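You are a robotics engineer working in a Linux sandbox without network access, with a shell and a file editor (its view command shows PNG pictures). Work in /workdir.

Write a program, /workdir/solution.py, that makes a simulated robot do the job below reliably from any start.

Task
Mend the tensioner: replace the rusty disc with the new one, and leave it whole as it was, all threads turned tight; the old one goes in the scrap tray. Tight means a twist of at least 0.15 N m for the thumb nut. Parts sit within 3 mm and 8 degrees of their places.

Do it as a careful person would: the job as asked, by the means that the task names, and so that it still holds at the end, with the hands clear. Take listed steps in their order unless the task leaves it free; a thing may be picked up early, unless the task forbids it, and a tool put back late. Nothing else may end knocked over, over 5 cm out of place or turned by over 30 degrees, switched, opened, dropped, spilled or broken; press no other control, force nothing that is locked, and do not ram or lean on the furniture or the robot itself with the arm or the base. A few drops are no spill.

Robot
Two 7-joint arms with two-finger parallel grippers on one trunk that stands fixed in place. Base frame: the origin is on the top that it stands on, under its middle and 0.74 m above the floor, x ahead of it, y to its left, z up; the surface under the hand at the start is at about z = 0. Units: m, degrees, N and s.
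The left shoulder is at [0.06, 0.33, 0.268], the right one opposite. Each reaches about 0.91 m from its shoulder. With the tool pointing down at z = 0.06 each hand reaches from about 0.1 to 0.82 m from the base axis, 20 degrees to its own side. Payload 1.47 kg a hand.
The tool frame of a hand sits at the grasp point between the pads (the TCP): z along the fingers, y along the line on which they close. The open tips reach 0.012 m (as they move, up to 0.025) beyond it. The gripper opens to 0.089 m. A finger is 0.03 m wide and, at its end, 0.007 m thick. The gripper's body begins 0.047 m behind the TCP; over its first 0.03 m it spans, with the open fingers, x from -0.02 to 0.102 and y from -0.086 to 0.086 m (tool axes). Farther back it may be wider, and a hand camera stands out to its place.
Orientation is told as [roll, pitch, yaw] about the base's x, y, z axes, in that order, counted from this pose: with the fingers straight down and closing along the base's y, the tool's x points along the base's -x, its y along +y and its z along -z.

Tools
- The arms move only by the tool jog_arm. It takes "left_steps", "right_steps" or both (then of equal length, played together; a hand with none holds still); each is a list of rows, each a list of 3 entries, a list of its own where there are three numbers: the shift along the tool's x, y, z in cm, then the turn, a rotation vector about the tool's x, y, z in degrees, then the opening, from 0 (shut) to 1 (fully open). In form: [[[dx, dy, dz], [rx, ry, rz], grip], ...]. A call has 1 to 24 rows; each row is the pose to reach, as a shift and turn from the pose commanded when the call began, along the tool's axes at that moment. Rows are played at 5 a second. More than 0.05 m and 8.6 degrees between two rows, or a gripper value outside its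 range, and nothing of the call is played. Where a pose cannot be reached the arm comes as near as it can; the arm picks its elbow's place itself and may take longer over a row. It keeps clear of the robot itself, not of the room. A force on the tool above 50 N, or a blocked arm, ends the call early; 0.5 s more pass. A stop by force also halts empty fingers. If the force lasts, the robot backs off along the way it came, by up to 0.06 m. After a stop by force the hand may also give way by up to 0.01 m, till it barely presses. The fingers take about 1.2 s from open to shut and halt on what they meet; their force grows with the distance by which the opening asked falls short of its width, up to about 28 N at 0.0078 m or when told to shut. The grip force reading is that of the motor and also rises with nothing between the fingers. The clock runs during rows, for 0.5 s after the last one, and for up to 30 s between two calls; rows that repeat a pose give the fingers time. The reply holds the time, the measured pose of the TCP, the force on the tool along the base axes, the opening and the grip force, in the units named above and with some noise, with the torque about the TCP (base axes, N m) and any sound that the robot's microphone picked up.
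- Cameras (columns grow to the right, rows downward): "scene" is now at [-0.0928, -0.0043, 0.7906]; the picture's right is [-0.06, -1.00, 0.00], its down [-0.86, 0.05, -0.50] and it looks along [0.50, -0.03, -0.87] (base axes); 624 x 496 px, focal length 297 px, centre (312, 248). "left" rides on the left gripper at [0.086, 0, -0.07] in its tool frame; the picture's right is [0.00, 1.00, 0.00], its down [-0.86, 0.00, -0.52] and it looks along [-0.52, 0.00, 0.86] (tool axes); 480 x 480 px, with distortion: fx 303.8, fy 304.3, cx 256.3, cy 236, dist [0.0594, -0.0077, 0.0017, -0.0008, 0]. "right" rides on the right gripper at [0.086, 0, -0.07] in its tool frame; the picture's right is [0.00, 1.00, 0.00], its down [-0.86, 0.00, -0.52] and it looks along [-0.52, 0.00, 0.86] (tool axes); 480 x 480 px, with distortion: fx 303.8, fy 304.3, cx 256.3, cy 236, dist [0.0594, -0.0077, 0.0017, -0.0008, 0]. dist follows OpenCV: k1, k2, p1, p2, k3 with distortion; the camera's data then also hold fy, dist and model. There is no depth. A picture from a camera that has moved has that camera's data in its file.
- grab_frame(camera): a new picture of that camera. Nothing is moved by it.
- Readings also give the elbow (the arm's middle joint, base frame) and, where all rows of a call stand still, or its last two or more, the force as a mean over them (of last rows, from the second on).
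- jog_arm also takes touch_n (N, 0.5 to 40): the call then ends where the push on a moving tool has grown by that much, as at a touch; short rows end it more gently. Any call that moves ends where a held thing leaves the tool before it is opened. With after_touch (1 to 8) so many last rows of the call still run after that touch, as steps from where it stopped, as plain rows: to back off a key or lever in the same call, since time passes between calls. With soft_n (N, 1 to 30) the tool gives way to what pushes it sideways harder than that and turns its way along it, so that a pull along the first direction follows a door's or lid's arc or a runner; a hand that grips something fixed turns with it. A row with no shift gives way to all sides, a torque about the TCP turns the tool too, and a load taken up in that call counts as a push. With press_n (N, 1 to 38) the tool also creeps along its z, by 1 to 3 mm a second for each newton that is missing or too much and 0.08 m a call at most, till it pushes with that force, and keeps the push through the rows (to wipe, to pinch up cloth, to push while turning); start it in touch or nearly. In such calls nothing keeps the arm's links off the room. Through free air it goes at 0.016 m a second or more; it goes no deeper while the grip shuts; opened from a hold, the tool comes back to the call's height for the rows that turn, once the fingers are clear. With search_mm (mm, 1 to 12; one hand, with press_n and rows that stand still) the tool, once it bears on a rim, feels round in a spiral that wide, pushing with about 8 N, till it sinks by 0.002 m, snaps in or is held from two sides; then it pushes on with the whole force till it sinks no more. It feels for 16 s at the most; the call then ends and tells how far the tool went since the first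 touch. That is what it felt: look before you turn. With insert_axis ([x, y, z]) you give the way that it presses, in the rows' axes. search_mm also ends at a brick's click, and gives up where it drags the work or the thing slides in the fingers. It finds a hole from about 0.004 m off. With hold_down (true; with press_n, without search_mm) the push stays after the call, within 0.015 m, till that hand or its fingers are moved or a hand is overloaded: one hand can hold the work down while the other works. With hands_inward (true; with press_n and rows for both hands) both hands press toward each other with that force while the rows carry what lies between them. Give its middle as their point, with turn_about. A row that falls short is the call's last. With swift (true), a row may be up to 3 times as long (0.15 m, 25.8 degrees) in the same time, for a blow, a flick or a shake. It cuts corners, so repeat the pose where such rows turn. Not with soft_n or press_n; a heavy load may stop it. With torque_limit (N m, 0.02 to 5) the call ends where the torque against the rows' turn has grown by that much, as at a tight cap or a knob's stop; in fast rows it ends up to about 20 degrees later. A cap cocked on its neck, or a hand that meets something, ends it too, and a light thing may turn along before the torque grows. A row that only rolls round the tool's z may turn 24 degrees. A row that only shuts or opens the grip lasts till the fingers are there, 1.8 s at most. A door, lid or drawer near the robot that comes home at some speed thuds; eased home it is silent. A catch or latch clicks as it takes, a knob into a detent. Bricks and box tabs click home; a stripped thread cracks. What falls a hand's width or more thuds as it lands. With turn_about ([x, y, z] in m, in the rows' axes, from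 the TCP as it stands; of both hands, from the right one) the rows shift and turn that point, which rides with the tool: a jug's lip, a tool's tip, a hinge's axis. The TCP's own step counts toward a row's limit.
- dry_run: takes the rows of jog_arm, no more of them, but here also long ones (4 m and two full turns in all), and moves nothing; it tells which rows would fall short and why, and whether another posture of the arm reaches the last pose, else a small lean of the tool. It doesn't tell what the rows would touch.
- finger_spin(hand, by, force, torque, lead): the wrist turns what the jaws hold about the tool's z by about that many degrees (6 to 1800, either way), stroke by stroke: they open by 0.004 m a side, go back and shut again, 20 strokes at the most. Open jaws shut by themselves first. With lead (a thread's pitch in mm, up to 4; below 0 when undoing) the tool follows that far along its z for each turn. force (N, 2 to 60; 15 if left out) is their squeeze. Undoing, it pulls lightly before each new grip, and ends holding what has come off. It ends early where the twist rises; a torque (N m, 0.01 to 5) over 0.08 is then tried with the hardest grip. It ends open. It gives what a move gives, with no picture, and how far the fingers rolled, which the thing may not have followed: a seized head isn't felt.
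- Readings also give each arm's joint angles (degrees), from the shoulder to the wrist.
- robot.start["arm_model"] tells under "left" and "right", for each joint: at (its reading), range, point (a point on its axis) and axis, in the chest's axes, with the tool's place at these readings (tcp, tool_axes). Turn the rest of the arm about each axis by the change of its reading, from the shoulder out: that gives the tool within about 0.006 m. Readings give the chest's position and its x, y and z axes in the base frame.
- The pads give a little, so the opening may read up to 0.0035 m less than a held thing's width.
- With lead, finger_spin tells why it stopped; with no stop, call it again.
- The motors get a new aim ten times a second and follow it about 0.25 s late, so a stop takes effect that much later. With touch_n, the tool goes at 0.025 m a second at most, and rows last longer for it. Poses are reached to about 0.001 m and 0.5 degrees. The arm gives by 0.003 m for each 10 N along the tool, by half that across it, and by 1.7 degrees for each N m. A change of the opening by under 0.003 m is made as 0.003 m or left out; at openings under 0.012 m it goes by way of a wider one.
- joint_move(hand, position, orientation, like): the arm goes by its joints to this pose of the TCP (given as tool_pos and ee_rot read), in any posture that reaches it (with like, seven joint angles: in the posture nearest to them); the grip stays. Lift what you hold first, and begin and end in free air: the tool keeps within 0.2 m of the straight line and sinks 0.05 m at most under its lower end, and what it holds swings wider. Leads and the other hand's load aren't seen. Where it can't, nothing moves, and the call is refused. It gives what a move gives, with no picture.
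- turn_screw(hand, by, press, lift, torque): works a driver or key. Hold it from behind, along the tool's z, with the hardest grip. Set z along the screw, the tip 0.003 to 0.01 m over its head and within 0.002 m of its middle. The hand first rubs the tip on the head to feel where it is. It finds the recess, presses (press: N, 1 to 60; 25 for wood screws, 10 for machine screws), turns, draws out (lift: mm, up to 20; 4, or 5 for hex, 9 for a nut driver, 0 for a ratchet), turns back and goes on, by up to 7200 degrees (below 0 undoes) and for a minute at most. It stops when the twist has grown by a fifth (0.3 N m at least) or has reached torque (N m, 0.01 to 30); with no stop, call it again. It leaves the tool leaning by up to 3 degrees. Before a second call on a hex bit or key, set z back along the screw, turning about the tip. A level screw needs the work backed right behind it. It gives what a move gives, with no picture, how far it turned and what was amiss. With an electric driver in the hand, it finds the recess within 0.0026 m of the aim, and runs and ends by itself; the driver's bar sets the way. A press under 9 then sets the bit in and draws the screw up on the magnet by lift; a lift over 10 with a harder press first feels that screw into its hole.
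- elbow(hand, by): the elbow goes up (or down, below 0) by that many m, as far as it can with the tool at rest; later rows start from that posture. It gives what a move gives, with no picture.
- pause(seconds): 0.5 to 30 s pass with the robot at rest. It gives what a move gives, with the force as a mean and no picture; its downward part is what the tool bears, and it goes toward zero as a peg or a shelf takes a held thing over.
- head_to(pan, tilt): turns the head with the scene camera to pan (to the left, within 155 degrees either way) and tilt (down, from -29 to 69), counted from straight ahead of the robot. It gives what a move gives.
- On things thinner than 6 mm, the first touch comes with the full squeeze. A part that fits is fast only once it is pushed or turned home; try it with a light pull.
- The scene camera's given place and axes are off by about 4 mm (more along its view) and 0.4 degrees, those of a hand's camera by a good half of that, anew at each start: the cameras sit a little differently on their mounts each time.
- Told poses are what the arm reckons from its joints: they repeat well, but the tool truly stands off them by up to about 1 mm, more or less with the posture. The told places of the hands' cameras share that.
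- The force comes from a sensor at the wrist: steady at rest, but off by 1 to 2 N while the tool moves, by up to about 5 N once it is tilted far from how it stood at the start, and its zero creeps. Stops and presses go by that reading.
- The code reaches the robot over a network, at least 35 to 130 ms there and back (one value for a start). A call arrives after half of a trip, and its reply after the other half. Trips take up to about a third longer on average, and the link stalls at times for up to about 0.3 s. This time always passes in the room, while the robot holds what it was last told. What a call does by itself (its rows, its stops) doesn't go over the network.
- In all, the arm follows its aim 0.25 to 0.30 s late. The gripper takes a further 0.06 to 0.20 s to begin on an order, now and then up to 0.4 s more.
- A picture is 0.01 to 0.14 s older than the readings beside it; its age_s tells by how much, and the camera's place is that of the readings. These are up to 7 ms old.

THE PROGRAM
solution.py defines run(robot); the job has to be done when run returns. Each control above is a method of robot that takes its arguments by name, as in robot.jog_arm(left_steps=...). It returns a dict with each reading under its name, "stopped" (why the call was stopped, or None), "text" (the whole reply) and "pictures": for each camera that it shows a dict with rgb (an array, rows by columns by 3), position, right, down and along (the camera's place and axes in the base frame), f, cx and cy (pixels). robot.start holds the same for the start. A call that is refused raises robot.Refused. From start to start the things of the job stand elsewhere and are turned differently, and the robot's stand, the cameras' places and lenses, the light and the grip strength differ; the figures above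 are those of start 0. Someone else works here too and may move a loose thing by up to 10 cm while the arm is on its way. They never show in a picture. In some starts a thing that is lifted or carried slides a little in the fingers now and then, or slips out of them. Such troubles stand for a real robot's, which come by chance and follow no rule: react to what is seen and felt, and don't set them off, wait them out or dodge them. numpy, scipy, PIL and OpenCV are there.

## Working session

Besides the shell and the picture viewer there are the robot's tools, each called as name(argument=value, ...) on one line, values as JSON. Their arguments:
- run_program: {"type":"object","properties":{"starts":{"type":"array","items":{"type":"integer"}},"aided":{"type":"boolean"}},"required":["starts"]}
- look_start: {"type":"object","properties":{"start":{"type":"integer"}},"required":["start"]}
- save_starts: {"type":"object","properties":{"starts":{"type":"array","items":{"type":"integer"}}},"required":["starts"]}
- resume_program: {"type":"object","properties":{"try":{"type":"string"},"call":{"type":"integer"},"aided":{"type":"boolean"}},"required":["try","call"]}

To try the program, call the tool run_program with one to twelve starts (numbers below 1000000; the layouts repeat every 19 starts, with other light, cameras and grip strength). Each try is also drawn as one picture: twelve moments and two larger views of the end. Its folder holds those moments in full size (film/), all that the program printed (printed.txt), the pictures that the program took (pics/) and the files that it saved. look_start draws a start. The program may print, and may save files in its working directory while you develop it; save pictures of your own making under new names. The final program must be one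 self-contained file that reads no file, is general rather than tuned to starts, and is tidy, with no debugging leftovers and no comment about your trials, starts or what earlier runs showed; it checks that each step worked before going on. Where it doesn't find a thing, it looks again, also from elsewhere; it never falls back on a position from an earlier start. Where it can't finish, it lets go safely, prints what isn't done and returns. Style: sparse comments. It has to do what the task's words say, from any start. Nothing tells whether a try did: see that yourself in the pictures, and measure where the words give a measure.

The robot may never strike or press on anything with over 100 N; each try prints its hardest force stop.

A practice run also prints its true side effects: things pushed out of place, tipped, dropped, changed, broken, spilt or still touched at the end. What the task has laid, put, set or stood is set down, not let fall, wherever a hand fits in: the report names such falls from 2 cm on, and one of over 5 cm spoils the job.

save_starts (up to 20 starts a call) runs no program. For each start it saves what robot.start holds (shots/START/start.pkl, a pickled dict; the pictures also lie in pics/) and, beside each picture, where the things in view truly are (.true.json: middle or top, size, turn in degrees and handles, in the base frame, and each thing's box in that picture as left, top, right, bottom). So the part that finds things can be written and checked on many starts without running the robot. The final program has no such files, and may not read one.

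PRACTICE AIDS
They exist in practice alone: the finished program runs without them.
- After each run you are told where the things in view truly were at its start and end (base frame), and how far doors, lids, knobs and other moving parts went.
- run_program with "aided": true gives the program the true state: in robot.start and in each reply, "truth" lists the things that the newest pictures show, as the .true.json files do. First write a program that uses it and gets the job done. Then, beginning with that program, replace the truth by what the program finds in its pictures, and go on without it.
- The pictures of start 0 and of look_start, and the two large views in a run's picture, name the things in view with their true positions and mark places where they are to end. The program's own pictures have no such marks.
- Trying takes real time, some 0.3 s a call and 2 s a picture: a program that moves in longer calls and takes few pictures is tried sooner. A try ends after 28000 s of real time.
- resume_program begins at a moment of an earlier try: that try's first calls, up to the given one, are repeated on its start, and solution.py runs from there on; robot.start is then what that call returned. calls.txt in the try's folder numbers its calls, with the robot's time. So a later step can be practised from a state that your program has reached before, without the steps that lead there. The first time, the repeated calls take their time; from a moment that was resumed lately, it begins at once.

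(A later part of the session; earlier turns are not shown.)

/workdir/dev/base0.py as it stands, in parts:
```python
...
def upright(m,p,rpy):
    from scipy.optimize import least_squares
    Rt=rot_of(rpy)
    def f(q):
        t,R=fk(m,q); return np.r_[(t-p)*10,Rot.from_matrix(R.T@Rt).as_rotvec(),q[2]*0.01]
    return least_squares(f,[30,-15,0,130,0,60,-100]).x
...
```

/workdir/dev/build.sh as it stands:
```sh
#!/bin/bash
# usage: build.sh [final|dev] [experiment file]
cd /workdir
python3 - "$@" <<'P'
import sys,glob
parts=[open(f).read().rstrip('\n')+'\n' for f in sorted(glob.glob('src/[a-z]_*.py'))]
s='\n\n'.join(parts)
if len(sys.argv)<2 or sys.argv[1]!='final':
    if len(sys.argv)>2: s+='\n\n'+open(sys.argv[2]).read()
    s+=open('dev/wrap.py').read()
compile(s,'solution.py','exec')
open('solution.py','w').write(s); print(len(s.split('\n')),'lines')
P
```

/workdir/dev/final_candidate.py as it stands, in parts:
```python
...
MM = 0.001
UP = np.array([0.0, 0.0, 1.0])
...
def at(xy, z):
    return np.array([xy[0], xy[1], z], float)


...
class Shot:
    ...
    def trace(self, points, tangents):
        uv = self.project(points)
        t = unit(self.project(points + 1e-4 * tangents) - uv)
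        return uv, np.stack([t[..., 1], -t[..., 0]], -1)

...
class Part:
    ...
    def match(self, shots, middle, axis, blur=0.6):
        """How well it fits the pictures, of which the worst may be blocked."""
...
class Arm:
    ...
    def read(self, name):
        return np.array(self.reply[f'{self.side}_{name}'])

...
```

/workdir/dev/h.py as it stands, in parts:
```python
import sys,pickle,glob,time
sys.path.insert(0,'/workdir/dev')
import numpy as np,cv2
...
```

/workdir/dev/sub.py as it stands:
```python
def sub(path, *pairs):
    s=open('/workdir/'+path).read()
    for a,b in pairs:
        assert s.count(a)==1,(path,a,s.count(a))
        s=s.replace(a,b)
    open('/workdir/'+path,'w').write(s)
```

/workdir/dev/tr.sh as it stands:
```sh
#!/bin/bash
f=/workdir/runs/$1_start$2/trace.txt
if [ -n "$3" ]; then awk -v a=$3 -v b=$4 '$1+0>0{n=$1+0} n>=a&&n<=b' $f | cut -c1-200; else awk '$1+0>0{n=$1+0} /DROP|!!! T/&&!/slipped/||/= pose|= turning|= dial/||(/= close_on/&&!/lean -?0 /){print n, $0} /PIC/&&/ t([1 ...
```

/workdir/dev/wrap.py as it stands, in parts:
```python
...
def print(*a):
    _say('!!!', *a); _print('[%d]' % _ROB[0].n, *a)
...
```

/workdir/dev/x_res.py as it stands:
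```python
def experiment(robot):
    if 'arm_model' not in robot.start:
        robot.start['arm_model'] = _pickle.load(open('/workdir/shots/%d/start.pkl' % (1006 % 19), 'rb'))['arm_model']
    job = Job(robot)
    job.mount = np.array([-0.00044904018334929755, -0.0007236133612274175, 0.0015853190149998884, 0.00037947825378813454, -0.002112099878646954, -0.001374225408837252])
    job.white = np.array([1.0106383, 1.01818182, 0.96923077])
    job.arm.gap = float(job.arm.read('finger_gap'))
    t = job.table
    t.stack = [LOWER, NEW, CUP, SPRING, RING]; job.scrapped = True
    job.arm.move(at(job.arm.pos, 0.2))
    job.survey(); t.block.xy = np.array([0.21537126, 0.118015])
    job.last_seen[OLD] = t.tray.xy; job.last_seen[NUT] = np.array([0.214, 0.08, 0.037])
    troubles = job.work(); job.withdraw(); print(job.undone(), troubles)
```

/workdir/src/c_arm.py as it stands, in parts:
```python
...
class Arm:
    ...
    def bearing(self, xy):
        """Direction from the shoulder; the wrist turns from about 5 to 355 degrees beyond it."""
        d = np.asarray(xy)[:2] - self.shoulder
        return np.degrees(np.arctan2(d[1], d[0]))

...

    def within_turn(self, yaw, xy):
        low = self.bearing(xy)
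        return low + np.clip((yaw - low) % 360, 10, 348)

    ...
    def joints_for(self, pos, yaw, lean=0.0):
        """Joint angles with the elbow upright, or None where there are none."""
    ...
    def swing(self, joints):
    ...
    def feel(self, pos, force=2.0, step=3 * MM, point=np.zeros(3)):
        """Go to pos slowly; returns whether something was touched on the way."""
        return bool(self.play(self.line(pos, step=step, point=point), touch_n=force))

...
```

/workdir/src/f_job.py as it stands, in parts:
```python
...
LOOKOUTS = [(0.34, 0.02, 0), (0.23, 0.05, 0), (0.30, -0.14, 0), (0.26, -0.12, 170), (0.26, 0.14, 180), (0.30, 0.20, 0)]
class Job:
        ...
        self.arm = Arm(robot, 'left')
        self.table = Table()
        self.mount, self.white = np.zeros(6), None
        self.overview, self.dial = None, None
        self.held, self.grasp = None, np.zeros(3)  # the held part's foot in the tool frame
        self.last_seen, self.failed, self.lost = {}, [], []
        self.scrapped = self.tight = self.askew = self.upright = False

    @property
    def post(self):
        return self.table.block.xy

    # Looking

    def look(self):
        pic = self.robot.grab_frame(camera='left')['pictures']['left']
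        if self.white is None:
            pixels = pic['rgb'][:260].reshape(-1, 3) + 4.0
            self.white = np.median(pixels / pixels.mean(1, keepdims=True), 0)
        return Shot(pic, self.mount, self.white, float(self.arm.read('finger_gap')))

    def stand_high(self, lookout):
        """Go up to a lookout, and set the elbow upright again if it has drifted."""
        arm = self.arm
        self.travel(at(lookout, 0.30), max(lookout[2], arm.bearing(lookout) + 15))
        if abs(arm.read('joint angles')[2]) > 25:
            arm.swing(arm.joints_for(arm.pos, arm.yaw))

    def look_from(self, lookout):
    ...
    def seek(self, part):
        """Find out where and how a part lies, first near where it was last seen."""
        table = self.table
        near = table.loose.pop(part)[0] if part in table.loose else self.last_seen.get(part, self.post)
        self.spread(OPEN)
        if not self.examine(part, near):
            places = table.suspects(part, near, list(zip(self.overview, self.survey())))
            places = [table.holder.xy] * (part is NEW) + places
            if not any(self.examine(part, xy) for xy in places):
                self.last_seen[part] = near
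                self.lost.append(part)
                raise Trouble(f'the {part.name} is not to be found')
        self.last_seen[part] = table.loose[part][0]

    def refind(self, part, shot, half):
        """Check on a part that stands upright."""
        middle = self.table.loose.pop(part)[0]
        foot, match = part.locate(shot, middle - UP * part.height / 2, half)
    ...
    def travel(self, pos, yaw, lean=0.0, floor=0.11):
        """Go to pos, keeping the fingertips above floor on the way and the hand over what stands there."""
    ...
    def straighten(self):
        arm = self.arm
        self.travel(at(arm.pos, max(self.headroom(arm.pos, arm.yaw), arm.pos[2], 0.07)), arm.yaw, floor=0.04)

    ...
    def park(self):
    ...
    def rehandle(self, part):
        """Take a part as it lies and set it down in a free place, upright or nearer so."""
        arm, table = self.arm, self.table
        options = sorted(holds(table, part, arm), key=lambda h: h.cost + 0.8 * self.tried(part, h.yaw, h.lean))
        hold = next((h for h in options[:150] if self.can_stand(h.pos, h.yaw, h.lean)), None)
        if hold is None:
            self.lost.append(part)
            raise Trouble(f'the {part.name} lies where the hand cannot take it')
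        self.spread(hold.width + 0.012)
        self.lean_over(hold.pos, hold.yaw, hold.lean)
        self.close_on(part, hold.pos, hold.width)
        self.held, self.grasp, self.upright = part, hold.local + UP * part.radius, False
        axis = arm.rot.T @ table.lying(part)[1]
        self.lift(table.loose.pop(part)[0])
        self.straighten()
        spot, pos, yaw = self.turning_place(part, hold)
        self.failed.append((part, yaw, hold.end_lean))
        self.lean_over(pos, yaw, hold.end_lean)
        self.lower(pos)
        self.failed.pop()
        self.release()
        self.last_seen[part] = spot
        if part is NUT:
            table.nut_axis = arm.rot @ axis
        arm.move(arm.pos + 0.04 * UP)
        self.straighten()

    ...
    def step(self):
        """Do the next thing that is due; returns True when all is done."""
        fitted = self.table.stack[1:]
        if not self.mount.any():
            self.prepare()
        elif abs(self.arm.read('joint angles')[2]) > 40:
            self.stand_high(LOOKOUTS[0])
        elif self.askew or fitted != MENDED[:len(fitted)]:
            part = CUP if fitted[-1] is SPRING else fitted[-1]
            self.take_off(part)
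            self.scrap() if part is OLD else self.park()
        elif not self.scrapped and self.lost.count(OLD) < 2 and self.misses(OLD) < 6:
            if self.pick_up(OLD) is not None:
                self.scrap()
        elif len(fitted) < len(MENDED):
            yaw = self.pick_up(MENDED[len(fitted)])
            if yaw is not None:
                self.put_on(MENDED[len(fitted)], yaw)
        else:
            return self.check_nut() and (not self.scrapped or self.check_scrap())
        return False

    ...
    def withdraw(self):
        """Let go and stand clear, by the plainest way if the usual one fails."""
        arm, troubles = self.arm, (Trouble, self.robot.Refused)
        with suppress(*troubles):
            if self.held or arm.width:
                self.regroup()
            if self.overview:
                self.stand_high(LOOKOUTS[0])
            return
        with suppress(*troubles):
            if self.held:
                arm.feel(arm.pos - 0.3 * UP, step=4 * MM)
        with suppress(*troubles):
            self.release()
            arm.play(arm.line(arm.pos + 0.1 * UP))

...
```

```bash
cd /workdir && sed -n '/^172 /,$p' runs/043_start1006/trace.txt | cut -c1-420 | grep -v '^!!!' | awk 'NR<60' | sed 's/left hand out of reach, approached as far as the arm can/OOR/'; bash dev/tr.sh 043 1006 74 88
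```

```text
172 748.0 regroup<experiment [180.5 205.3 257. ] [-0.1, 0.3, 65.7] F [-0.4, -0.5, 0.8] T 0.01 g 0.0829 q3 -40 q7 -170  e[ 0.  -0.3 -0.5]
173 749.0 fingers<spread<seek [180.6 205.6 257. ] [-0.2, 0.4, 65.7] F [-0.2, -0.2, 0.6] T 0.02 g 0.0888 q3 -39 q7 -170  e[ 0.1 -0.  -0.5]
174 dry SHORT left hand would fall short: row 5, 6, 7, 8, 9, 10, 11, 12, 13, 14, 15, 16 (row 5: joint 6, 7 at its end (1 is at the shoulder); short by 0.008 m and 3
175 dry SHORT left hand would fall short: row 5, 6, 7, 8, 9, 10, 11, 12, 13, 14, 15, 16 (row 5: joint 6, 7 at its end (1 is at the shoulder); short by 0.008 m and 3
176 dry SHORT left hand would fall short: row 5, 6, 7, 8, 9, 10, 11, 12, 13, 14, 15, 16 (row 5: joint 6, 7 at its end (1 is at the shoulder); short by 0.008 m and 3
177 dry ok every row is in reach
178 752.4 travel<examine<seek [335.5 125.1  60.5] [-0.1, 0.4, 90.9] F [-0.6, -0.6, 0.7] T 0.02 g 0.0888 q3 -90 q7 -164  e[ 1.1 -0.9  0.5]
179 PIC examine<seek thumb nut [334 146   6] y-101 t0
180 dry ok every row is in reach
181 756.4 travel<examine<seek [354.8 144.9  60.5] [0.2, 0.3, -178.8] F [-0.5, -0.3, 0.8] T 0.02 g 0.0888 q3 -97 q7 -84  e[ 0.8 -1.5  0.5]
182 PIC examine<seek 
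183 dry ok every row is in reach
184 760.4 travel<examine<seek [334.3 164.7  60.1] [0.3, -0.2, -89.0] F [-0.1, -0.2, 0.6] T 0.02 g 0.0888 q3 -105 q7 -7  e[ 0.7 -1.3  0.1]
185 PIC examine<seek 
      = pose (thumb nut) (0.7845, [334.4 146.8   5.6], [0. 0. 1.])
186 dry SHORT left hand would fall short: row 8, 9, 10, 11, 12, 13, 14, 15, 16 (row 8: joint 6, 7 at its end (1 is at the shoulder); short by 0.004 m and 60.0 degre
187 dry SHORT left hand would fall short: row 7, 8, 9, 10, 11, 12, 13, 14, 15, 16 (row 7: joint 6, 7 at its end (1 is at the shoulder); short by 0.001 m and 5.0 deg
188 dry SHORT left hand would fall short: row 8, 9, 10, 11, 12, 13, 14, 15, 16 (row 8: joint 6, 7 at its end (1 is at the shoulder); short by 0.004 m and 49.0 degre
189 dry SHORT left hand would fall short: row 7, 8, 9, 10, 11, 12, 13, 14, 15, 16 (row 7: joint 6, 7 at its end (1 is at the shoulder); short by 0.002 m and 11.0 de
190 dry SHORT left hand would fall short: row 8, 9, 10, 11, 12, 13, 14, 15, 16 (row 8: joint 6, 7 at its end (1 is at the shoulder); short by 0.003 m and 40.0 degre
191 dry SHORT left hand would fall short: row 7, 8, 9, 10, 11, 12, 13, 14, 15, 16 (row 7: joint 6, 7 at its end (1 is at the shoulder); short by 0.001 m and 20.0 de
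192 dry SHORT left hand would fall short: row 8, 9, 10, 11, 12, 13, 14, 15, 16 (row 8: joint 6, 7 at its end (1 is at the shoulder); short by 0.002 m and 30.0 degre
193 dry SHORT left hand would fall short: row 8, 9, 10, 11, 12, 13, 14, 15, 16 (row 8: joint 6, 7 at its end (1 is at the shoulder); short by 0.002 m and 19.0 degre
194 dry SHORT left hand would fall short: row 8, 9, 10, 11, 12, 13, 14, 15, 16 (row 8: joint 6, 7 at its end (1 is at the shoulder); short by 0.002 m and 9.0 degree
195 dry ok every row is in reach
196 767.8 fingers<spread<approach [334.3 164.6  60.1] [0.3, -0.2, -89.1] F [-0.1, -0.4, 0.5] T 0.02 g 0.0375 q3 -105 q7 -7  e[ 0.7 -1.4  0.1]
197 772.4 travel<approach<pick_up [334.6 152.9 135.6] [0.2, 0.3, 148.4] F [-0.2, -0.3, 0.7] T 0.01 g 0.0375 q3 -80 q7 -115  e[ 0.5 -0.7  0.6]
198 775.6 travel<approach<pick_up [335.4 145.6  58.7] [-0.2, 0.2, 80.2] F [-0.3, -0.2, 0.5] T 0.01 g 0.0375 q3 -88 q7 -174  e[ 1.  -1.2  0.7]
199 PIC approach<pick_up 
      = locate (thumb nut) ([334.4 146.6  -0.4], 0.8254)
200 776.8 pick_up<experiment [335.4 145.6  58.9] [-0.2, 0.2, 80.2] F [0.0, 0.0, 0.5] T 0.02 g 0.0375 q3 -88 q7 -174  e[ 1.  -1.   0.9]
      = close_on thumb nut [334.4 146.6  27. ] yaw 80 lean 0 w 24
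201 779.0 feel<close_on<take [334.9 145.5  30.1] [-0.2, 0.2, 80.1] F [-0.3, 0.0, 0.7] T 0.01 g 0.0375 q3 -93 q7 -173  e[ 0.5 -1.1  0.7]
202 780.2 feel<close_on<take [335.1 145.6  28. ] [-0.2, 0.2, 80.2] F [-0.4, -0.1, 0.8] T 0.02 g 0.0375 q3 -93 q7 -173  e[ 0.7 -1.   1. ]
203 781.6 fingers<grip<close_on [335.1 145.6  28. ] [-0.2, 0.3, 80.2] F [-0.3, 0.0, 1.0] T 0.02 g 0.0244 q3 -93 q7 -173  e[ 0.7 -1.   1. ]
204 PIC pick_up<experiment 
      = locate (thumb nut) ([335.3 146.3  -0.4], 0.8652)
      = in_hand () ([-0.9  0.1 28.4], 0.8652)
205 783.1 lift<pick_up<experiment [335.4 145.8  47.8] [-0.2, 0.2, 80.2] F [-0.6, -0.3, 0.2] T 0.01 g 0.0244 q3 -90 q7 -174  e[ 1.  -0.8  0.8]
206 784.3 travel<put_on<experiment [319.9 142.3  61.3] [-0.2, 0.0, 73.0] F [-0.3, -0.5, 0.3] T 0.01 g 0.0244 q3 -83 q7 -175 OOR: row 3 (row 3: joint 6, 7 at its end (1 is at the shoulder); short by 0.007 m and 4.0 degrees)
207 785.4 travel<straighten<regroup [319.7 142.7  69.7] [-0.2, 0.0, 73.0] F [-0.4, -0.4, 0.2] T 0.01 g 0.0244 q3 -81 q7 -175  e[-0.2  0.4 -0.3]
208 786.4 travel<park<regroup [313.5 136.4  71.7] [-0.2, 0.0, 71.5] F [-0.3, -0.3, 0.4] T 0.01 g 0.0244 q3 -81 q7 -175 OOR: row 2 (row 2: joint 6, 7 at its end (1 is at the shoulder); short by 0.007 m and 3.0 degrees)
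209 787.6 travel<park<regroup [307.9 131.7  72.3] [0.2, -0.3, 70.1] F [-0.4, -0.3, 0.4] T 0.01 g 0.0244 q3 -81 q7 -175 OOR: row 2 (row 2: joint 6, 7 at its end (1 is at the shoulder); short by 0.006 m and 3.0 degrees)
210 788.6 travel<park<regroup [301.5 125.3  73. ] [-0.5, -0.3, 68.0] F [0.2, -0.1, 0.4] T 0.01 g 0.0244 q3 -81 q7 -175 OOR: row 2 (row 2: joint 6, 7 at its end (1 is at the shoulder); short by 0.007 m and 3.0 degrees)
211 789.7 travel<park<regroup [298.6 123.4  73.7] [-0.1, -0.6, 67.5] F [-0.1, -0.2, 0.5] T 0.02 g 0.0244 q3 -81 q7 -175 OOR: row 2 (row 2: joint 6, 7 at its end (1 is at the shoulder); short by 0.01 m and 4.0 degrees)
212 790.7 travel<park<regroup [291.7 117.7  74.8] [-0.1, -0.6, 65.5] F [0.0, -0.1, 0.5] T 0.01 g 0.0244 q3 -81 q7 -175 OOR: row 2 (row 2: joint 6, 7 at its end (1 is at the shoulder); short by 0.007 m and 3.0 degrees)
213 791.8 travel<park<regroup [286.  111.4  79. ] [-0.1, -0.6, 64.0] F [-0.1, -0.2, 0.3] T 0.01 g 0.0244 q3 -80 q7 -175 OOR: row 2 (row 2: joint 6, 7 at its end (1 is at the shoulder); short by 0.006 m and 3.0 degrees)
214 792.8 travel<straighten<regroup [284.8 111.8  79.6] [0.2, -0.2, 64.1] F [-0.2, -0.3, 0.2] T 0.0 g 0.0244 q3 -80 q7 -175  e[-1.2  0.4 -0.3]
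215 793.8 travel<park<regroup [283.9 109.9  80.5] [0.2, -0.2, 63.6] F [-0.2, -0.2, 0.7] T 0.01 g 0.0244 q3 -80 q7 -175 OOR: row 2 (row 2: joint 6, 7 at its end (1 is at the shoulder); short by 0.013 m and 4.0 degrees)
216 794.9 travel<park<regroup [280.2 107.1  87.1] [-0.5, -0.3, 62.6] F [-0.4, -0.1, -0.1] T 0.01 g 0.0244 q3 -79 q7 -175 OOR: row 2 (row 2: joint 6, 7 at its end (1 is at the shoulder); short by 0.011 m and 4.0 degrees)
217 797.8 feel<withdraw<experiment [280.4 106.3  50.6] [0.3, 0.0, 62.6] F [-0.6, 0.0, 4.0] T 0.03 g 0.0244 q3 -84 q7 -175 stopped in row 12: the force on the tool passed its limit at 50 N (the readings are from after the stop); =meas
218 799.8 fingers<release<withdraw [280.3 106.3  50.6] [0.4, 0.2, 62.5] F [0.5, 0.4, 0.8] T -0.04 g 0.0364 q3 -84 q7 -176  e[-0.1  0.   0. ]
219 801.0 withdraw<experiment [278.1 106.1 109.5] [-0.4, 0.0, 62.9] F [-0.5, -0.3, 0.6] T 0.0 g 0.0364 q3 -76 q7 -175 OOR: row 3 (row 3: joint 6, 7 at its end (1 is at the shoulder); short by 0.017 m and 0.0 degrees)
mount [-0.44904018 -0.72361336  1.58531901  0.37947825 -2.11209988 -1.37422541] wall 0.5240000000000005
 74 547.0 lift<pick_up<experiment [338.2 155.3  47.2] [-0.1, -0.1, 20.0] F [-0.7, -0.4, 0.3] T 0.01 g 0.0224 q3 -23 q7 -124  e[ 0.   0.  -0.2]
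 75 550.9 travel<put_on<experiment [215.3 118.4 134.3] [-0.1, 0.0, 20.0] F [-0.6, -0.3, 0.0] T 0.01 g 0.0224 q3 -8 q7 -101  e[-0.1  0.4 -0.7]
 76 555.7 travel<over_post<aim [215.4 118.3 134.6] [0.1, -0.1, 152.0] F [-0.4, -0.5, 0.0] T 0.01 g 0.0224 q3 19 q7 14  e[ 0.   0.3 -0.4]
 77 559.7 travel<over_post<aim [215.3 118.  134.8] [0.0, -0.1, -103.7] F [-0.4, -0.5, 0.3] T 0.01 g 0.0224 q3 40 q7 104  e[-0.1 -0.  -0.2]
 78 PIC over_post<aim thumb nut [215 118 113] y-126 t180
      = find_post () ([215.5 118.4], 0.9754)
      = locate (thumb nut) ([215.  118.  106.9], 0.7826)
      = in_hand () ([-0.  -0.3 27.9], 0.7826)
 79 560.8 aim<put_on<experiment [215.1 118.6 127. ] [0.0, -0.1, -103.7] F [-0.4, -0.5, 0.3] T 0.01 g 0.0224 q3 41 q7 104  e[-0.6  0.4  0.1]
 80 564.8 slide_on<put_on<experiment [215.3 118.6 116. ] [0.0, -0.1, -103.7] F [-0.5, -0.4, 0.3] T 0.0 g 0.0224 q3 42 q7 104  e[-0.4  0.4  0.1]
 81 566.0 put_on<experiment [214.9 118.6 134.5] [0.0, -0.1, -103.7] F [-0.2, -0.4, 0.2] T 0.01 g 0.0224 q3 40 q7 104  e[-0.8  0.4 -0.5]
!!! T: Trouble the nut does not take the thread
 82 570.7 travel<park<regroup [210.3  56.2  85.5] [-0.1, 0.1, 124.2] F [-0.8, -0.3, 0.0] T 0.02 g 0.0224 q3 25 q7 -3  e[-1.   0.6 -0.5]
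 83 574.7 travel<park<regroup [207.5   6.2  77.7] [0.0, -0.1, 20.1] F [-0.6, -0.4, 0.0] T 0.01 g 0.0224 q3 17 q7 -96  e[-0.4 -0.1 -0.2]
 84 PIC park<regroup thumb nut [207   6  56] y-2 t180
 85 577.2 feel<lower<set_down [208.3   6.2  35. ] [0.0, -0.1, 20.2] F [-0.6, -0.4, 0.1] T 0.01 g 0.0224 q3 17 q7 -93  e[ 0.4 -0.1  0.1]
 86 579.5 feel<lower<set_down [208.1   6.5  27.4] [0.0, -0.1, 20.2] F [-0.2, -0.5, 0.7] T 0.01 g 0.0224 q3 17 q7 -92 stopped in row 9: touch; =line
 87 580.5 fingers<release<set_down [208.    6.5  27.4] [0.0, -0.1, 20.2] F [-0.4, -0.2, 0.6] T 0.0 g 0.0339 q3 17 q7 -92  e[0.1 0.2 0. ]
 88 581.7 set_down<park<regroup [207.7   6.6  60.5] [-0.1, -0.1, 20.2] F [-0.3, -0.2, 0.5] T 0.01 g 0.0339 q3 18 q7 -95  e[-0.2  0.3  0.5]
```

```bash
cd /workdir && cat > solution.py <<'E'
def run(robot):
    def show(r):
        print({k: r[k] for k in ('clock', 'left_tool_pos', 'left_ee_rot', 'left_joint angles', 'left_elbow', 'left_finger_gap') if k in r}, r.get('stopped'), [l for l in r.get('text','').split('\n') if not l.startswith(('left_','right_','chest','clock','head'))])
    show(robot.start)
    for i in range(3):
        try:
            show(robot.elbow(hand='left', by=0.3))
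        except robot.Refused as e:
            print('refused', e)
    show(robot.jog_arm(left_steps=[[[0,0,-1],[0,0,0],0.4]]*2))
E
```

```text
(no output)
```

resume_program(try="043_start1006", call=387)

```text
start 1006: the program ran to its end; ended at 729 s after 4 calls; force stops 0; side effects: none; picture: runs/044_start1006/film.png
truly, at the start (base frame, m): tensioner block middle [0.215, 0.118, 0.048], turned -68.0 degrees; new disc middle [0.429, -0.053, 0.019], turned -92.0 degrees; number ring middle [0.215, 0.118, 0.082], turned -68.0 degrees; thumb nut middle [0.215, 0.118, 0.093], turned -68.0 degrees; scrap tray top [0.298, -0.033, 0.004], turned -90.0 degrees; short frame clamp middle [0.438, 0.412, 0.007], turned -102.0 degrees; long frame clamp middle [0.298, 0.412, 0.007], turned -2.0 degrees; parts board middle [0.358, 0.257, 0.013], turned 0.0 degrees; patchwork strip middle [0.453, 0.587, 0.027], turned -90.0 degrees; tensioner leaflet middle [0.626, 0.128, 0.133], turned -88.0 degrees; border frame middle [0.313, 0.587, 0.018], turned -90.0 degrees; spare disc holder middle [0.429, -0.053, 0.013], turned -92.0 degrees; scrap tray middle [0.298, -0.033, 0.009], turned -90.0 degrees
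truly, at the end (base frame, m): tensioner block middle [0.215, 0.118, 0.048], turned -68.0 degrees; new disc middle [0.216, 0.118, 0.053], turned -91.0 degrees; spring cup middle [0.216, 0.118, 0.06], turned -67.0 degrees; number ring middle [0.216, 0.118, 0.083], turned -67.0 degrees; thumb nut middle [0.24, 0.03, 0.006], turned -112.0 degrees; rusty disc middle [0.298, -0.033, 0.007], turned -77.0 degrees; scrap tray top [0.298, -0.033, 0.004], turned -90.0 degrees; parts board middle [0.358, 0.257, 0.013], turned 0.0 degrees; scrap tray middle [0.298, -0.033, 0.009], turned -90.0 degrees; spare disc holder middle [0.429, -0.053, 0.013], turned -92.0 degrees; long frame clamp middle [0.298, 0.412, 0.007], turned -2.0 degrees; tensioner leaflet middle [0.626, 0.128, 0.133], turned -88.0 degrees; short frame clamp middle [0.438, 0.412, 0.007], turned -102.0 degrees; border frame middle [0.313, 0.587, 0.018], turned -90.0 degrees; patchwork strip middle [0.453, 0.587, 0.027], turned -90.0 degrees
{'clock': 725.1, 'left_tool_pos': [0.3401, 0.1565, 0.0702], 'left_ee_rot': [0.0, -0.2, -123.8], 'left_joint angles': [158.6, -29.8, -113.0, 128.7, 140.7, -45.9, -51.6], 'left_elbow': [0.2301, 0.345, 0.512], 'left_finger_gap': 0.0347} None ["left joints allow a turn about the tool's z of: [150.0, -240.0]"]
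{'clock': 726.3, 'left_tool_pos': [0.3397, 0.1569, 0.0699], 'left_ee_rot': [0.0, -0.2, -123.8], 'left_joint angles': [172.2, -21.3, -132.1, 126.8, 156.1, -41.1, -67.2], 'left_elbow': [0.203, 0.3101, 0.528], 'left_finger_gap': 0.0347} None ['left hand out of reach, approached as far as the arm can: row 1']
{'clock': 727.2, 'left_tool_pos': [0.3397, 0.1569, 0.0698], 'left_ee_rot': [0.0, -0.3, -123.8], 'left_joint angles': [172.1, -21.4, -132.0, 126.8, 156.1, -41.1, -67.2], 'left_elbow': [0.204, 0.31, 0.5281], 'left_finger_gap': 0.0347} None ['left hand out of reach, approached as far as the arm can: row 1']
{'clock': 728.2, 'left_tool_pos': [0.3397, 0.157, 0.0698], 'left_ee_rot': [0.0, -0.3, -123.8], 'left_joint angles': [172.1, -21.4, -132.0, 126.8, 156.1, -41.1, -67.2], 'left_elbow': [0.203, 0.31, 0.528], 'left_finger_gap': 0.0347} None ['left hand out of reach, approached as far as the arm can: row 1']
{'clock': 729.2, 'left_tool_pos': [0.3398, 0.1569, 0.0801], 'left_ee_rot': [0.0, -0.3, -123.8], 'left_joint angles': [170.4, -20.3, -130.3, 126.4, 157.3, -42.5, -68.4], 'left_elbow': [0.1981, 0.313, 0.5312], 'left_finger_gap': 0.0347} None ["left joints allow a turn about the tool's z of: [150.0, -240.0]"]
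```

```bash
cd /workdir && head -3 runs/043_start1006/calls.txt; tail -3 runs/043_start1006/calls.txt; grep -n "elbow" dev/*.py | grep -v "final_cand\|fallback" | head
```

```text
1 2.2 s joint_move
2 8.8 s joint_move
3 8.8 s grab_frame
449 797.8 s jog_arm
450 799.8 s jog_arm
451 801.0 s jog_arm
dev/base0.py:60:    print('\n'.join(l for l in r['text'].split('\n') if not l.startswith(('right' if h=='left' else 'left','chest','head',h+'_elbow'))))
```

```bash
cd /workdir && python3 - <<'E'
import glob,re,pickle,numpy as np
M=pickle.load(open('shots/0/start.pkl','rb'))['arm_model']['left']
print(M['range'])
for f in sorted(glob.glob('runs/0[23]*/trace.txt')):
    t=open(f).read()
    q=[(int(m.group(1)),int(m.group(2)),int(m.group(3))) for m in re.finditer(r'^ *(\d+) +[\d.]+ .* q3 (-?\d+) q7 (-?\d+)',t,re.M)][2:]
    if not q: continue
    mx=max(q,key=lambda a:abs(a[1]))
    if abs(mx[1])>50:
        first=[a for a in q if abs(a[1])>50][0]
        line=[l for l in t.split('\n') if re.match(r' *%d '%first[0],l)][0]
        print(f[5:-10],mx,'reach',t.count('cannot reach'),line[:110])
E
```

```text
[[-175.0, 175.0], [-116.0, 118.0], [-175.0, 175.0], [-3.0, 181.0], [-175.0, 175.0], [-95.0, 178.0], [-175.0, 175.0]]
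020_start13 (34, 64, 82) reach 0  21  45.0 roll<turn_to<calibrate [222.  123.3 190. ] [0.1, 0.1, -121.8] F [-0.5, -0.1, 0.1] T 0.0 g 0.0888 q3 
020_start14 (260, -103, -118) reach 0 171 340.3 nfollow<travel<over_post [374.1  84.9 134.6] [0.1, 0.1, 20.0] F [-0.3, 0.5, -0.4] T 0.02 g 0.0456 q3
020_start15 (263, 103, 115) reach 0  22  45.9 nfollow<travel<calibrate [312.  124.8 125. ] [0.1, -0.1, -109.1] F [0.0, -0.1, 0.4] T 0.0 g 0.0887 q
020_start18 (91, 80, 84) reach 0  21  44.8 roll<turn_to<calibrate [215.9 118.  189.8] [0.0, 0.2, -123.5] F [0.5, 0.5, 0.1] T -0.02 g 0.0888 q3 
021_start62 (22, 54, 95) reach 0  22  43.7 travel<calibrate<prepare [315.6  58.7 125.2] [-0.1, -0.2, -116.5] F [0.0, -0.4, 0.3] T 0.01 g 0.0887
021_start63 (182, 65, 105) reach 0  21  38.8 roll<turn_to<calibrate [303.7  67.1 190.3] [-0.2, -0.1, -117.1] F [-0.5, 0.0, 0.0] T 0.0 g 0.0888 q3
021_start64 (34, 62, 99) reach 0  22  42.4 travel<calibrate<prepare [310.8 128.6 124.7] [0.0, -0.1, -108.9] F [0.0, -0.2, 0.0] T 0.0 g 0.0889 q
021_start65 (34, 58, 112) reach 0  22  41.9 travel<calibrate<prepare [316.7  78.3 125.3] [0.1, -0.1, -114.4] F [0.2, 0.1, 0.2] T 0.0 g 0.0887 q3
021_start67 (185, 66, 107) reach 0  21  39.9 roll<turn_to<calibrate [294.8  53.9 189.9] [-0.1, -0.1, -119.3] F [0.2, -0.1, 0.1] T 0.02 g 0.0888 q
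021_start68 (34, 67, 94) reach 0  21  40.1 roll<turn_to<calibrate [267.6  68.3 189.9] [0.1, -0.1, -121.5] F [0.5, -0.3, -0.2] T 0.02 g 0.0888 q
021_start69 (34, 63, 100) reach 0  21  45.9 roll<turn_to<calibrate [301.4  99.1 189.6] [0.1, 0.0, -113.5] F [-0.2, 0.3, 0.0] T 0.0 g 0.0888 q3 5
021_start70 (34, 64, 82) reach 0  21  45.5 roll<turn_to<calibrate [221.2 125.4 189.9] [0.1, 0.1, -121.5] F [-0.1, 0.3, -0.3] T 0.01 g 0.089 q3 
021_start72 (34, 61, 100) reach 0  22  45.3 travel<calibrate<prepare [314.3 127.  125.1] [-0.1, 0.0, -108.5] F [0.0, -0.3, -0.3] T 0.02 g 0.0888
022_start63 (38, 60, 110) reach 0  21  39.3 roll<turn_to<calibrate [303.   67.1 190.5] [-0.2, 0.0, -116.8] F [-0.3, 0.0, 0.2] T 0.01 g 0.0888 q3
022_start72 (34, 62, 99) reach 0  22  45.0 travel<calibrate<prepare [313.9 127.4 124.8] [-0.2, 0.1, -108.5] F [0.2, 0.0, 0.0] T 0.0 g 0.0888 q3
023_start1 (293, -80, -66) reach 0  19  38.5 roll<turn_to<calibrate [176.6  42.4 189.9] [-0.2, 0.1, 172.2] F [0.0, -0.5, -0.1] T 0.0 g 0.0889 q3 
024_start1 (332, 116, -97) reach 0  19  37.7 roll<turn_to<calibrate [177.   42.2 189.8] [-0.2, 0.0, 172.3] F [0.4, -0.7, 0.1] T 0.0 g 0.0889 q3 5
024_start2 (445, -102, 139) reach 0 322 457.0 travel<put_on<experiment [395.5  58.5 135.5] [-0.1, -0.2, 19.9] F [-0.2, 0.1, -0.5] T 0.0 g 0.024 q3
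024_start3 (293, -89, -55) reach 0 223 332.8 travel<straighten<rehandle [ 229.2 -208.8   70.3] [0.3, 0.1, 138.7] F [-0.5, 0.0, -0.6] T 0.0 g 0.03
025_start4 (196, -124, -141) reach 0 195 311.2 travel<lean_over<rehandle [315.6 384.   64. ] [-0.2, 66.0, 96.4] F [-0.1, -0.2, 0.3] T 0.01 g 0.0352
025_start5 (318, 116, -94) reach 0  22  42.5 travel<calibrate<prepare [312.3  55.8 125.1] [-0.1, -0.2, -117.5] F [-0.3, 0.1, -0.1] T 0.0 g 0.0888
025_start6 (341, 116, -99) reach 0  22  40.1 travel<calibrate<prepare [304.3  64.9 124.9] [0.1, -0.1, -117.1] F [-0.1, 0.1, 0.1] T 0.0 g 0.0887 q
025_start7 (35, 61, 99) reach 0  22  40.5 travel<calibrate<prepare [313.8 127.5 125.2] [0.1, 0.0, -108.5] F [0.2, -0.3, 0.2] T 0.0 g 0.0888 q3
025_start8 (35, 58, 111) reach 0  22  42.1 travel<calibrate<prepare [315.1  73.6 125.4] [0.1, -0.1, -115.1] F [0.1, -0.3, 0.2] T 0.0 g 0.0887 q
025_start9 (326, 116, -97) reach 0 244 414.4 travel<examine<seek [ 216.8 -277.2   60.4] [0.1, 0.0, 50.8] F [0.1, 0.2, 0.1] T 0.01 g 0.0887 q3 56 
026_start6 (6, 61, -63) reach 0   3 417.2 experiment [ 336.2 -236.7   64.3] [0.4, 54.9, 85.1] F [0.7, -1.4, -1.1] T -0.1 g 0.0249 q3 57 q7 -60
028_start10 (203, 159, -50) reach 1  21  39.5 roll<turn_to<calibrate [300.9  50.5 190.5] [-0.1, 0.1, -119.2] F [0.1, -0.2, 0.5] T 0.01 g 0.0889 q3
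028_start11 (219, 116, -98) reach 0  21  38.6 roll<turn_to<calibrate [264.4  69.1 189.8] [0.1, 0.0, -121.8] F [-0.2, -0.1, -0.1] T 0.0 g 0.0888 q3
028_start5 (297, 116, -98) reach 0  22  42.3 travel<calibrate<prepare [311.9  56.4 125.2] [0.1, 0.0, -117.4] F [-0.3, 0.0, 0.0] T 0.01 g 0.0888 q
028_start6 (291, 118, -108) reach 0  22  41.5 travel<calibrate<prepare [305.   65.3 125. ] [0.0, -0.1, -117.2] F [-0.1, 0.2, 0.0] T 0.0 g 0.0887 q
028_start7 (429, -90, -7) reach 11  22  40.4 travel<calibrate<prepare [314.6 127.2 125.3] [0.0, -0.1, -108.4] F [0.2, -0.2, 0.2] T -0.01 g 0.0888
028_start8 (207, 67, 72) reach 0  22  41.7 travel<calibrate<prepare [315.3  73.2 125.1] [-0.1, -0.1, -115.2] F [0.1, -0.2, 0.2] T 0.0 g 0.0887 
030_start12 (35, 63, 100) reach 0  21  42.6 roll<turn_to<calibrate [300.2 101.6 189.7] [-0.1, 0.1, -113.3] F [0.1, 0.0, 0.0] T 0.0 g 0.0888 q3 5
030_start15 (35, 61, 100) reach 0  22  45.0 travel<calibrate<prepare [311.9 125.3 124.7] [0.0, -0.1, -109.1] F [-0.2, -0.1, 0.1] T 0.0 g 0.0887 
030_start7 (35, 61, 99) reach 0  22  40.5 travel<calibrate<prepare [313.7 127.5 125.1] [0.1, -0.2, -108.7] F [0.1, -0.1, 0.3] T 0.0 g 0.0888 q
031_start0 (281, -55, 95) reach 0 281 560.1 travel<examine<seek [ 299.5 -144.    59.9] [0.0, 0.1, -120.1] F [0.3, 0.1, -0.2] T 0.0 g 0.0888 q3 -
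031_start15 (251, -122, -150) reach 0  22  44.6 travel<calibrate<prepare [312.3 124.9 124.9] [0.0, -0.1, -109.2] F [-0.1, -0.2, 0.1] T 0.0 g 0.0887 
031_start17 (352, -123, -150) reach 0 237 446.4 travel<stand_high<<lambda> [288.6 -35.7 227. ] [0.1, 0.2, 103.0] F [-0.6, 0.3, 0.3] T 0.0 g 0.0888 q
031_start18 (35, 65, 82) reach 0  21  44.0 roll<turn_to<calibrate [216.2 117.8 189.8] [0.0, 0.3, -123.6] F [0.0, 0.6, -0.3] T -0.02 g 0.0888 q3
031_start3 (249, -65, 1) reach 0 247 461.6 travel<examine<seek [225.2 -77.2  60. ] [0.0, -0.1, -125.1] F [-0.6, 0.0, -0.8] T 0.01 g 0.0884 q3 -
031_start9 (262, -52, 99) reach 0 262 532.1 travel<lean_over<rehandle [ 412.  -249.4   68. ] [0.1, 44.0, -147.9] F [0.2, 0.6, 0.1] T -0.02 g 0.0
032_start12 (35, 63, 99) reach 0  21  42.1 roll<turn_to<calibrate [301.1  99.9 190. ] [0.0, 0.0, -113.6] F [0.1, 0.0, 0.0] T 0.0 g 0.0888 q3 51
032_start15 (35, 61, 100) reach 0  22  44.3 nfollow<travel<calibrate [312.7 125.5 124.8] [0.1, -0.1, -109.3] F [-0.2, -0.1, 0.1] T 0.0 g 0.0887 
032_start18 (35, 65, 82) reach 0  21  43.1 roll<turn_to<calibrate [215.7 118.  189.6] [-0.3, 0.0, -123.3] F [0.0, 0.5, -0.1] T -0.01 g 0.0888 q
032_start5 (251, -123, -149) reach 0  22  41.9 nfollow<travel<calibrate [312.4  56.3 124.7] [-0.2, -0.1, -117.4] F [-0.3, 0.4, 0.1] T 0.01 g 0.0888
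033_start75 (35, 65, 81) reach 0  21  43.3 roll<turn_to<calibrate [215.3 118.  190. ] [-0.1, 0.2, -123.4] F [-0.6, 0.0, 0.0] T 0.01 g 0.0888 q3
033_start76 (192, 61, 119) reach 0 190 300.5 roll<turn_to<put_on [321.1  37.  135. ] [0.1, 0.1, -98.4] F [0.0, -0.3, 0.4] T 0.0 g 0.0224 q3 59 q7
033_start77 (22, 68, 65) reach 0  19  37.8 roll<turn_to<calibrate [180.9  43.1 189.8] [0.0, 0.0, 173.3] F [-0.4, 0.1, 0.2] T 0.01 g 0.0887 q3 5
033_start80 (190, 63, 87) reach 0 187 308.4 travel<examine<seek [260.7 100.   59.3] [0.0, 0.1, 164.0] F [0.0, 0.2, 0.1] T -0.01 g 0.0888 q3 53 q
033_start81 (199, 57, 114) reach 0  22  39.9 travel<calibrate<prepare [311.9  59.  124.8] [0.0, -0.2, -117.4] F [0.2, -0.1, 0.0] T 0.0 g 0.0888 q
033_start82 (196, 62, 107) reach 0  21  40.0 roll<turn_to<calibrate [302.7  65.6 189.4] [-0.1, -0.1, -117.3] F [-0.2, 0.1, 0.0] T -0.01 g 0.0889 
033_start83 (35, 61, 99) reach 0  22  45.2 travel<calibrate<prepare [314.8 128.4 125. ] [0.1, 0.1, -108.4] F [0.0, 0.0, 0.0] T 0.01 g 0.0888 q3
033_start84 (189, 64, 106) reach 0  22  44.2 travel<calibrate<prepare [317.5  74.  125.1] [0.0, -0.1, -114.9] F [-0.2, -0.2, 0.2] T 0.0 g 0.0887 
034_start76 (201, 59, 120) reach 0 196 301.2 roll<turn_to<aim [321.   37.  134.8] [0.1, 0.0, -98.5] F [-0.4, -0.4, -0.1] T 0.0 g 0.0224 q3 57 q7 
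034_start82 (207, 61, 88) reach 0  21  38.4 roll<turn_to<calibrate [302.7  65.6 189.5] [-0.1, -0.1, -117.4] F [0.1, 0.0, 0.2] T 0.0 g 0.0889 q3 
034_start84 (35, 58, 111) reach 0  22  44.1 travel<calibrate<prepare [317.8  73.  124.5] [0.0, -0.3, -115.1] F [-0.2, -0.3, 0.3] T 0.0 g 0.0887 
034_start86 (214, 67, 105) reach 0  21  37.7 roll<turn_to<calibrate [297.2  55.1 189.5] [0.1, 0.0, -119.1] F [0.1, 0.1, 0.2] T -0.01 g 0.0888 q3 
034_start87 (35, 68, 94) reach 0  21  39.0 roll<turn_to<calibrate [261.4  71.2 189.8] [0.0, 0.1, -122.0] F [0.1, 0.1, 0.0] T 0.0 g 0.0888 q3 55
034_start88 (35, 63, 100) reach 0  21  39.1 roll<turn_to<calibrate [301.6  97.7 190.3] [-0.2, 0.1, -113.4] F [0.0, 0.1, -0.1] T 0.02 g 0.0888 q3
034_start89 (35, 64, 82) reach 0  21  44.0 roll<turn_to<calibrate [222.4 122.6 189.8] [0.0, 0.3, -121.7] F [-0.3, 0.1, -0.2] T -0.01 g 0.0887 q
034_start91 (35, 62, 99) reach 0  22  41.4 travel<calibrate<prepare [310.  126.7 125.2] [-0.1, 0.0, -109.1] F [-0.1, 0.1, 0.5] T 0.0 g 0.0887 q
035_start200 (194, 64, 108) reach 0  21  39.5 roll<turn_to<calibrate [298.8  51.6 190. ] [0.0, -0.2, -119.1] F [-0.2, -0.1, -0.1] T 0.0 g 0.0887 q
035_start201 (35, 68, 94) reach 0  21  41.3 roll<turn_to<calibrate [264.8  70.8 189.9] [0.0, -0.1, -121.3] F [-0.2, 0.3, -0.6] T -0.01 g 0.0887 
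035_start202 (197, 64, 98) reach 0  21  42.6 roll<turn_to<calibrate [302.4  99.8 190.1] [0.1, -0.1, -113.0] F [-0.4, 0.1, 0.0] T 0.0 g 0.0889 q3 
035_start203 (35, 64, 82) reach 0  21  42.8 roll<turn_to<calibrate [224.6 123.6 190. ] [0.2, 0.1, -121.4] F [-0.1, 0.0, 0.0] T 0.0 g 0.0888 q3 5
035_start94 (35, 65, 82) reach 0  21  42.9 roll<turn_to<calibrate [212.5 112.6 189.6] [0.0, 0.2, -124.8] F [0.1, 0.1, -0.2] T 0.0 g 0.0887 q3 5
035_start95 (197, 55, 120) reach 0 195 303.0 travel<over_post<aim [320.5  35.9 135. ] [0.0, -0.1, -98.5] F [-0.1, -0.1, -0.5] T 0.0 g 0.0224 q3 5
035_start96 (22, 68, 64) reach 0  19  38.4 roll<turn_to<calibrate [178.8  41.8 189.9] [-0.3, 0.1, 172.7] F [-0.1, -0.1, 0.0] T 0.0 g 0.0888 q3 
035_start98 (365, -111, -112) reach 0 203 321.4 travel<examine<seek [295.3 100.2 107.2] [0.0, 0.0, -102.2] F [-0.3, 0.2, -0.1] T 0.0 g 0.0885 q3 55 
036_start84 (211, 68, 103) reach 0  22  44.2 travel<calibrate<prepare [317.8  72.8 125.2] [0.0, -0.1, -114.8] F [-0.4, 0.0, 0.3] T 0.0 g 0.0887 q
038_start1006 (35, 65, 82) reach 0  21  42.5 roll<turn_to<calibrate [216.2 118.2 189.6] [0.0, 0.2, -123.1] F [-0.2, -0.1, 0.0] T 0.0 g 0.0888 q3 
038_start1008 (22, 68, 64) reach 0  19  38.0 roll<turn_to<calibrate [177.3  44.3 190.1] [-0.1, 0.1, 172.5] F [0.2, -0.2, 0.0] T 0.01 g 0.0888 q3 
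```

```bash
cd /workdir && python3 - <<'E'
import sys; sys.path.insert(0,'/workdir/dev')
from sub import sub
sub('src/c_arm.py',
("""    def within_turn(self, yaw, xy):
""","""    @property
    def drift(self):
        \"\"\"How far the elbow has swung from upright; a flipped wrist counts as half a turn.\"\"\"
        joints = self.read('joint angles')
        return abs(joints[2]) if joints[5] > 0 else 180.0

    def within_turn(self, yaw, xy):
"""))
sub('src/f_job.py',
("""    def stand_high(self, lookout):
        \"\"\"Go up to a lookout, and set the elbow upright again if it has drifted.\"\"\"
        arm = self.arm
        self.travel(at(lookout, 0.30), max(lookout[2], arm.bearing(lookout) + 15))
        if abs(arm.read('joint angles')[2]) > 25:
            arm.swing(arm.joints_for(arm.pos, arm.yaw))
""","""    def stand_high(self, lookout=LOOKOUTS[0]):
        \"\"\"Go up to a lookout. A drifted arm goes with its wrist at mid-turn, and is set upright there.\"\"\"
        arm, pos, drifted = self.arm, at(lookout, 0.30), self.arm.drift > 40
        yaw = max(lookout[2], arm.bearing(pos) + 15)
        self.travel(pos, arm.yaw - arm.read('joint angles')[6] if drifted else yaw)
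        if drifted or arm.drift > 25:
            arm.swing(arm.joints_for(pos, yaw))
"""),
("""        self.last_seen[part] = table.loose[part][0]

""","""        self.last_seen[part] = table.loose[part][0]
        if self.arm.drift > 75:
            self.stand_high()

"""),
("""        elif abs(self.arm.read('joint angles')[2]) > 40:
            self.stand_high(LOOKOUTS[0])
""","""        elif self.arm.drift > 40:
            self.stand_high()
"""),
("""                self.straighten()
                return self.park()
""","""                self.straighten()
                if arm.drift > 75:
                    self.stand_high()
                return self.park()
"""),
("""                self.stand_high(LOOKOUTS[0])
            return
""","""                self.stand_high()
            return
"""),
("arm.feel(arm.pos - 0.3 * UP, step=4 * MM)","arm.feel(arm.pos - 0.3 * UP, step=1.5 * MM)"))
E
sed -i 's/    job.arm.move(at(job.arm.pos, 0.2))/    job.table.wall = None; job.overview = None/; s/job.last_seen\[NUT\] = .*/job.last_seen[NUT] = np.array([0.334, 0.146, 0.0]); t.nut_axis = UP/' dev/x_res.py; bash dev/build.sh dev dev/x_res.py
```

```text
1635 lines
```

resume_program(try="043_start1006", call=387, aided=true)

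```text
start 1006: the program ran to its end; ended at 729 s after 1 calls; force stops 0; side effects: none; picture: runs/045_start1006/film.png
truly, at the start (base frame, m): tensioner block middle [0.215, 0.118, 0.048], turned -68.0 degrees; new disc middle [0.429, -0.053, 0.019], turned -92.0 degrees; number ring middle [0.215, 0.118, 0.082], turned -68.0 degrees; thumb nut middle [0.215, 0.118, 0.093], turned -68.0 degrees; scrap tray top [0.298, -0.033, 0.004], turned -90.0 degrees; short frame clamp middle [0.438, 0.412, 0.007], turned -102.0 degrees; long frame clamp middle [0.298, 0.412, 0.007], turned -2.0 degrees; parts board middle [0.358, 0.257, 0.013], turned 0.0 degrees; patchwork strip middle [0.453, 0.587, 0.027], turned -90.0 degrees; tensioner leaflet middle [0.626, 0.128, 0.133], turned -88.0 degrees; border frame middle [0.313, 0.587, 0.018], turned -90.0 degrees; spare disc holder middle [0.429, -0.053, 0.013], turned -92.0 degrees; scrap tray middle [0.298, -0.033, 0.009], turned -90.0 degrees
truly, at the end (base frame, m): tensioner block middle [0.215, 0.118, 0.048], turned -68.0 degrees; new disc middle [0.216, 0.118, 0.053], turned -91.0 degrees; spring cup middle [0.216, 0.118, 0.06], turned -67.0 degrees; tension spring middle [0.216, 0.117, 0.068], turned -67.0 degrees; number ring middle [0.216, 0.118, 0.083], turned -67.0 degrees; thumb nut middle [0.24, 0.03, 0.006], turned -112.0 degrees; rusty disc middle [0.298, -0.033, 0.007], turned -77.0 degrees; scrap tray top [0.298, -0.033, 0.004], turned -90.0 degrees; scrap tray middle [0.298, -0.033, 0.009], turned -90.0 degrees; spare disc holder middle [0.429, -0.053, 0.013], turned -92.0 degrees; tensioner leaflet middle [0.626, 0.128, 0.133], turned -88.0 degrees; parts board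 middle [0.358, 0.257, 0.013], turned 0.0 degrees
[1] T: Trouble the arm cannot reach there
lf.look_from(lookout) for lookout in LOOKOUTS]
             ~~~~~~~~~~~~~~^^^^^^^^^
  File "solution.py", line 869, in look_from
    self.stand_high(lookout)
    ~~~~~~~~~~~~~~~^^^^^^^^^
  File "solution.py", line 864, in stand_high
    self.travel(pos, arm.yaw - arm.read('joint angles')[6] if drifted else yaw)
    ~~~~~~~~~~~^^^^^^^^^^^^^^^^^^^^^^^^^^^^^^^^^^^^^^^^^^^^^^^^^^^^^^^^^^^^^^^^
  File "solution.py", line 1043, in travel
    arm.follow(path)
    ~~~~~~~~~~^^^^^^
  File "solution.py", line 600, in follow
    stopped = self.play(way + way[-1:])
  File "solution.py", line 583, in play
    stopped = self.send(self.rows(way[i:i + 20]), *way[i:i + 20][-1], **options)
  File "solution.py", line 1613, in _nsend
    r = _send(self, rows, pos, rot, **o)
  File "solution.py", line 552, in send
    raise Trouble('the arm cannot reach there')
<run_path>.Trouble: the arm cannot reach there

END 728.6 False tight False scrapped True
```

```bash
cd /workdir && cat runs/045_start1006/trace.txt | cut -c1-600
```

```text
  1 728.6 travel<stand_high<look_from [340.2  32.6 295.9] [0.0, -0.2, -76.8] F [-0.3, 0.0, 0.6] T 0.02 g 0.0347 q3 -85 q7 11 left hand out of reach, approached as far as the arm can: row 14 (row 14: joint 1, 6 at its end (1 is at the shoulder); short by 0.013 m and 4.0 degrees)
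!!! T: Trouble the arm cannot reach there
mount [-0.44904018 -0.72361336  1.58531901  0.37947825 -2.11209988 -1.37422541] wall None
```

```bash
cd /workdir && python3 - <<'E'
import sys; sys.path.insert(0,'/workdir/dev')
from sub import sub
sub('src/f_job.py',
("""        \"\"\"Go up to a lookout. A drifted arm goes with its wrist at mid-turn, and is set upright there.\"\"\"
        arm, pos, drifted = self.arm, at(lookout, 0.30), self.arm.drift > 40
        yaw = max(lookout[2], arm.bearing(pos) + 15)
        self.travel(pos, arm.yaw - arm.read('joint angles')[6] if drifted else yaw)
        if drifted or arm.drift > 25:
            arm.swing(arm.joints_for(pos, yaw))
""","""        \"\"\"Go up to a lookout. A drifted arm rises with its wrist at mid-turn, and is then set upright.\"\"\"
        arm, pos, drifted = self.arm, at(lookout, 0.30), self.arm.drift > 40
        yaw = max(lookout[2], arm.bearing(pos) + 15)
        try:
            self.travel(pos, arm.yaw - arm.read('joint angles')[6] if drifted else yaw)
        except Trouble:
            if arm.pos[2] < 0.2:
                raise
            drifted = True
        if drifted or arm.drift > 25:
            arm.swing(arm.joints_for(pos, yaw))
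"""))
E
sed -i 's/np.array(\[0.334, 0.146, 0.0\])/np.array([0.24, 0.03, 0.0])/' dev/x_res.py; bash dev/build.sh dev dev/x_res.py
```

```text
1640 lines
```

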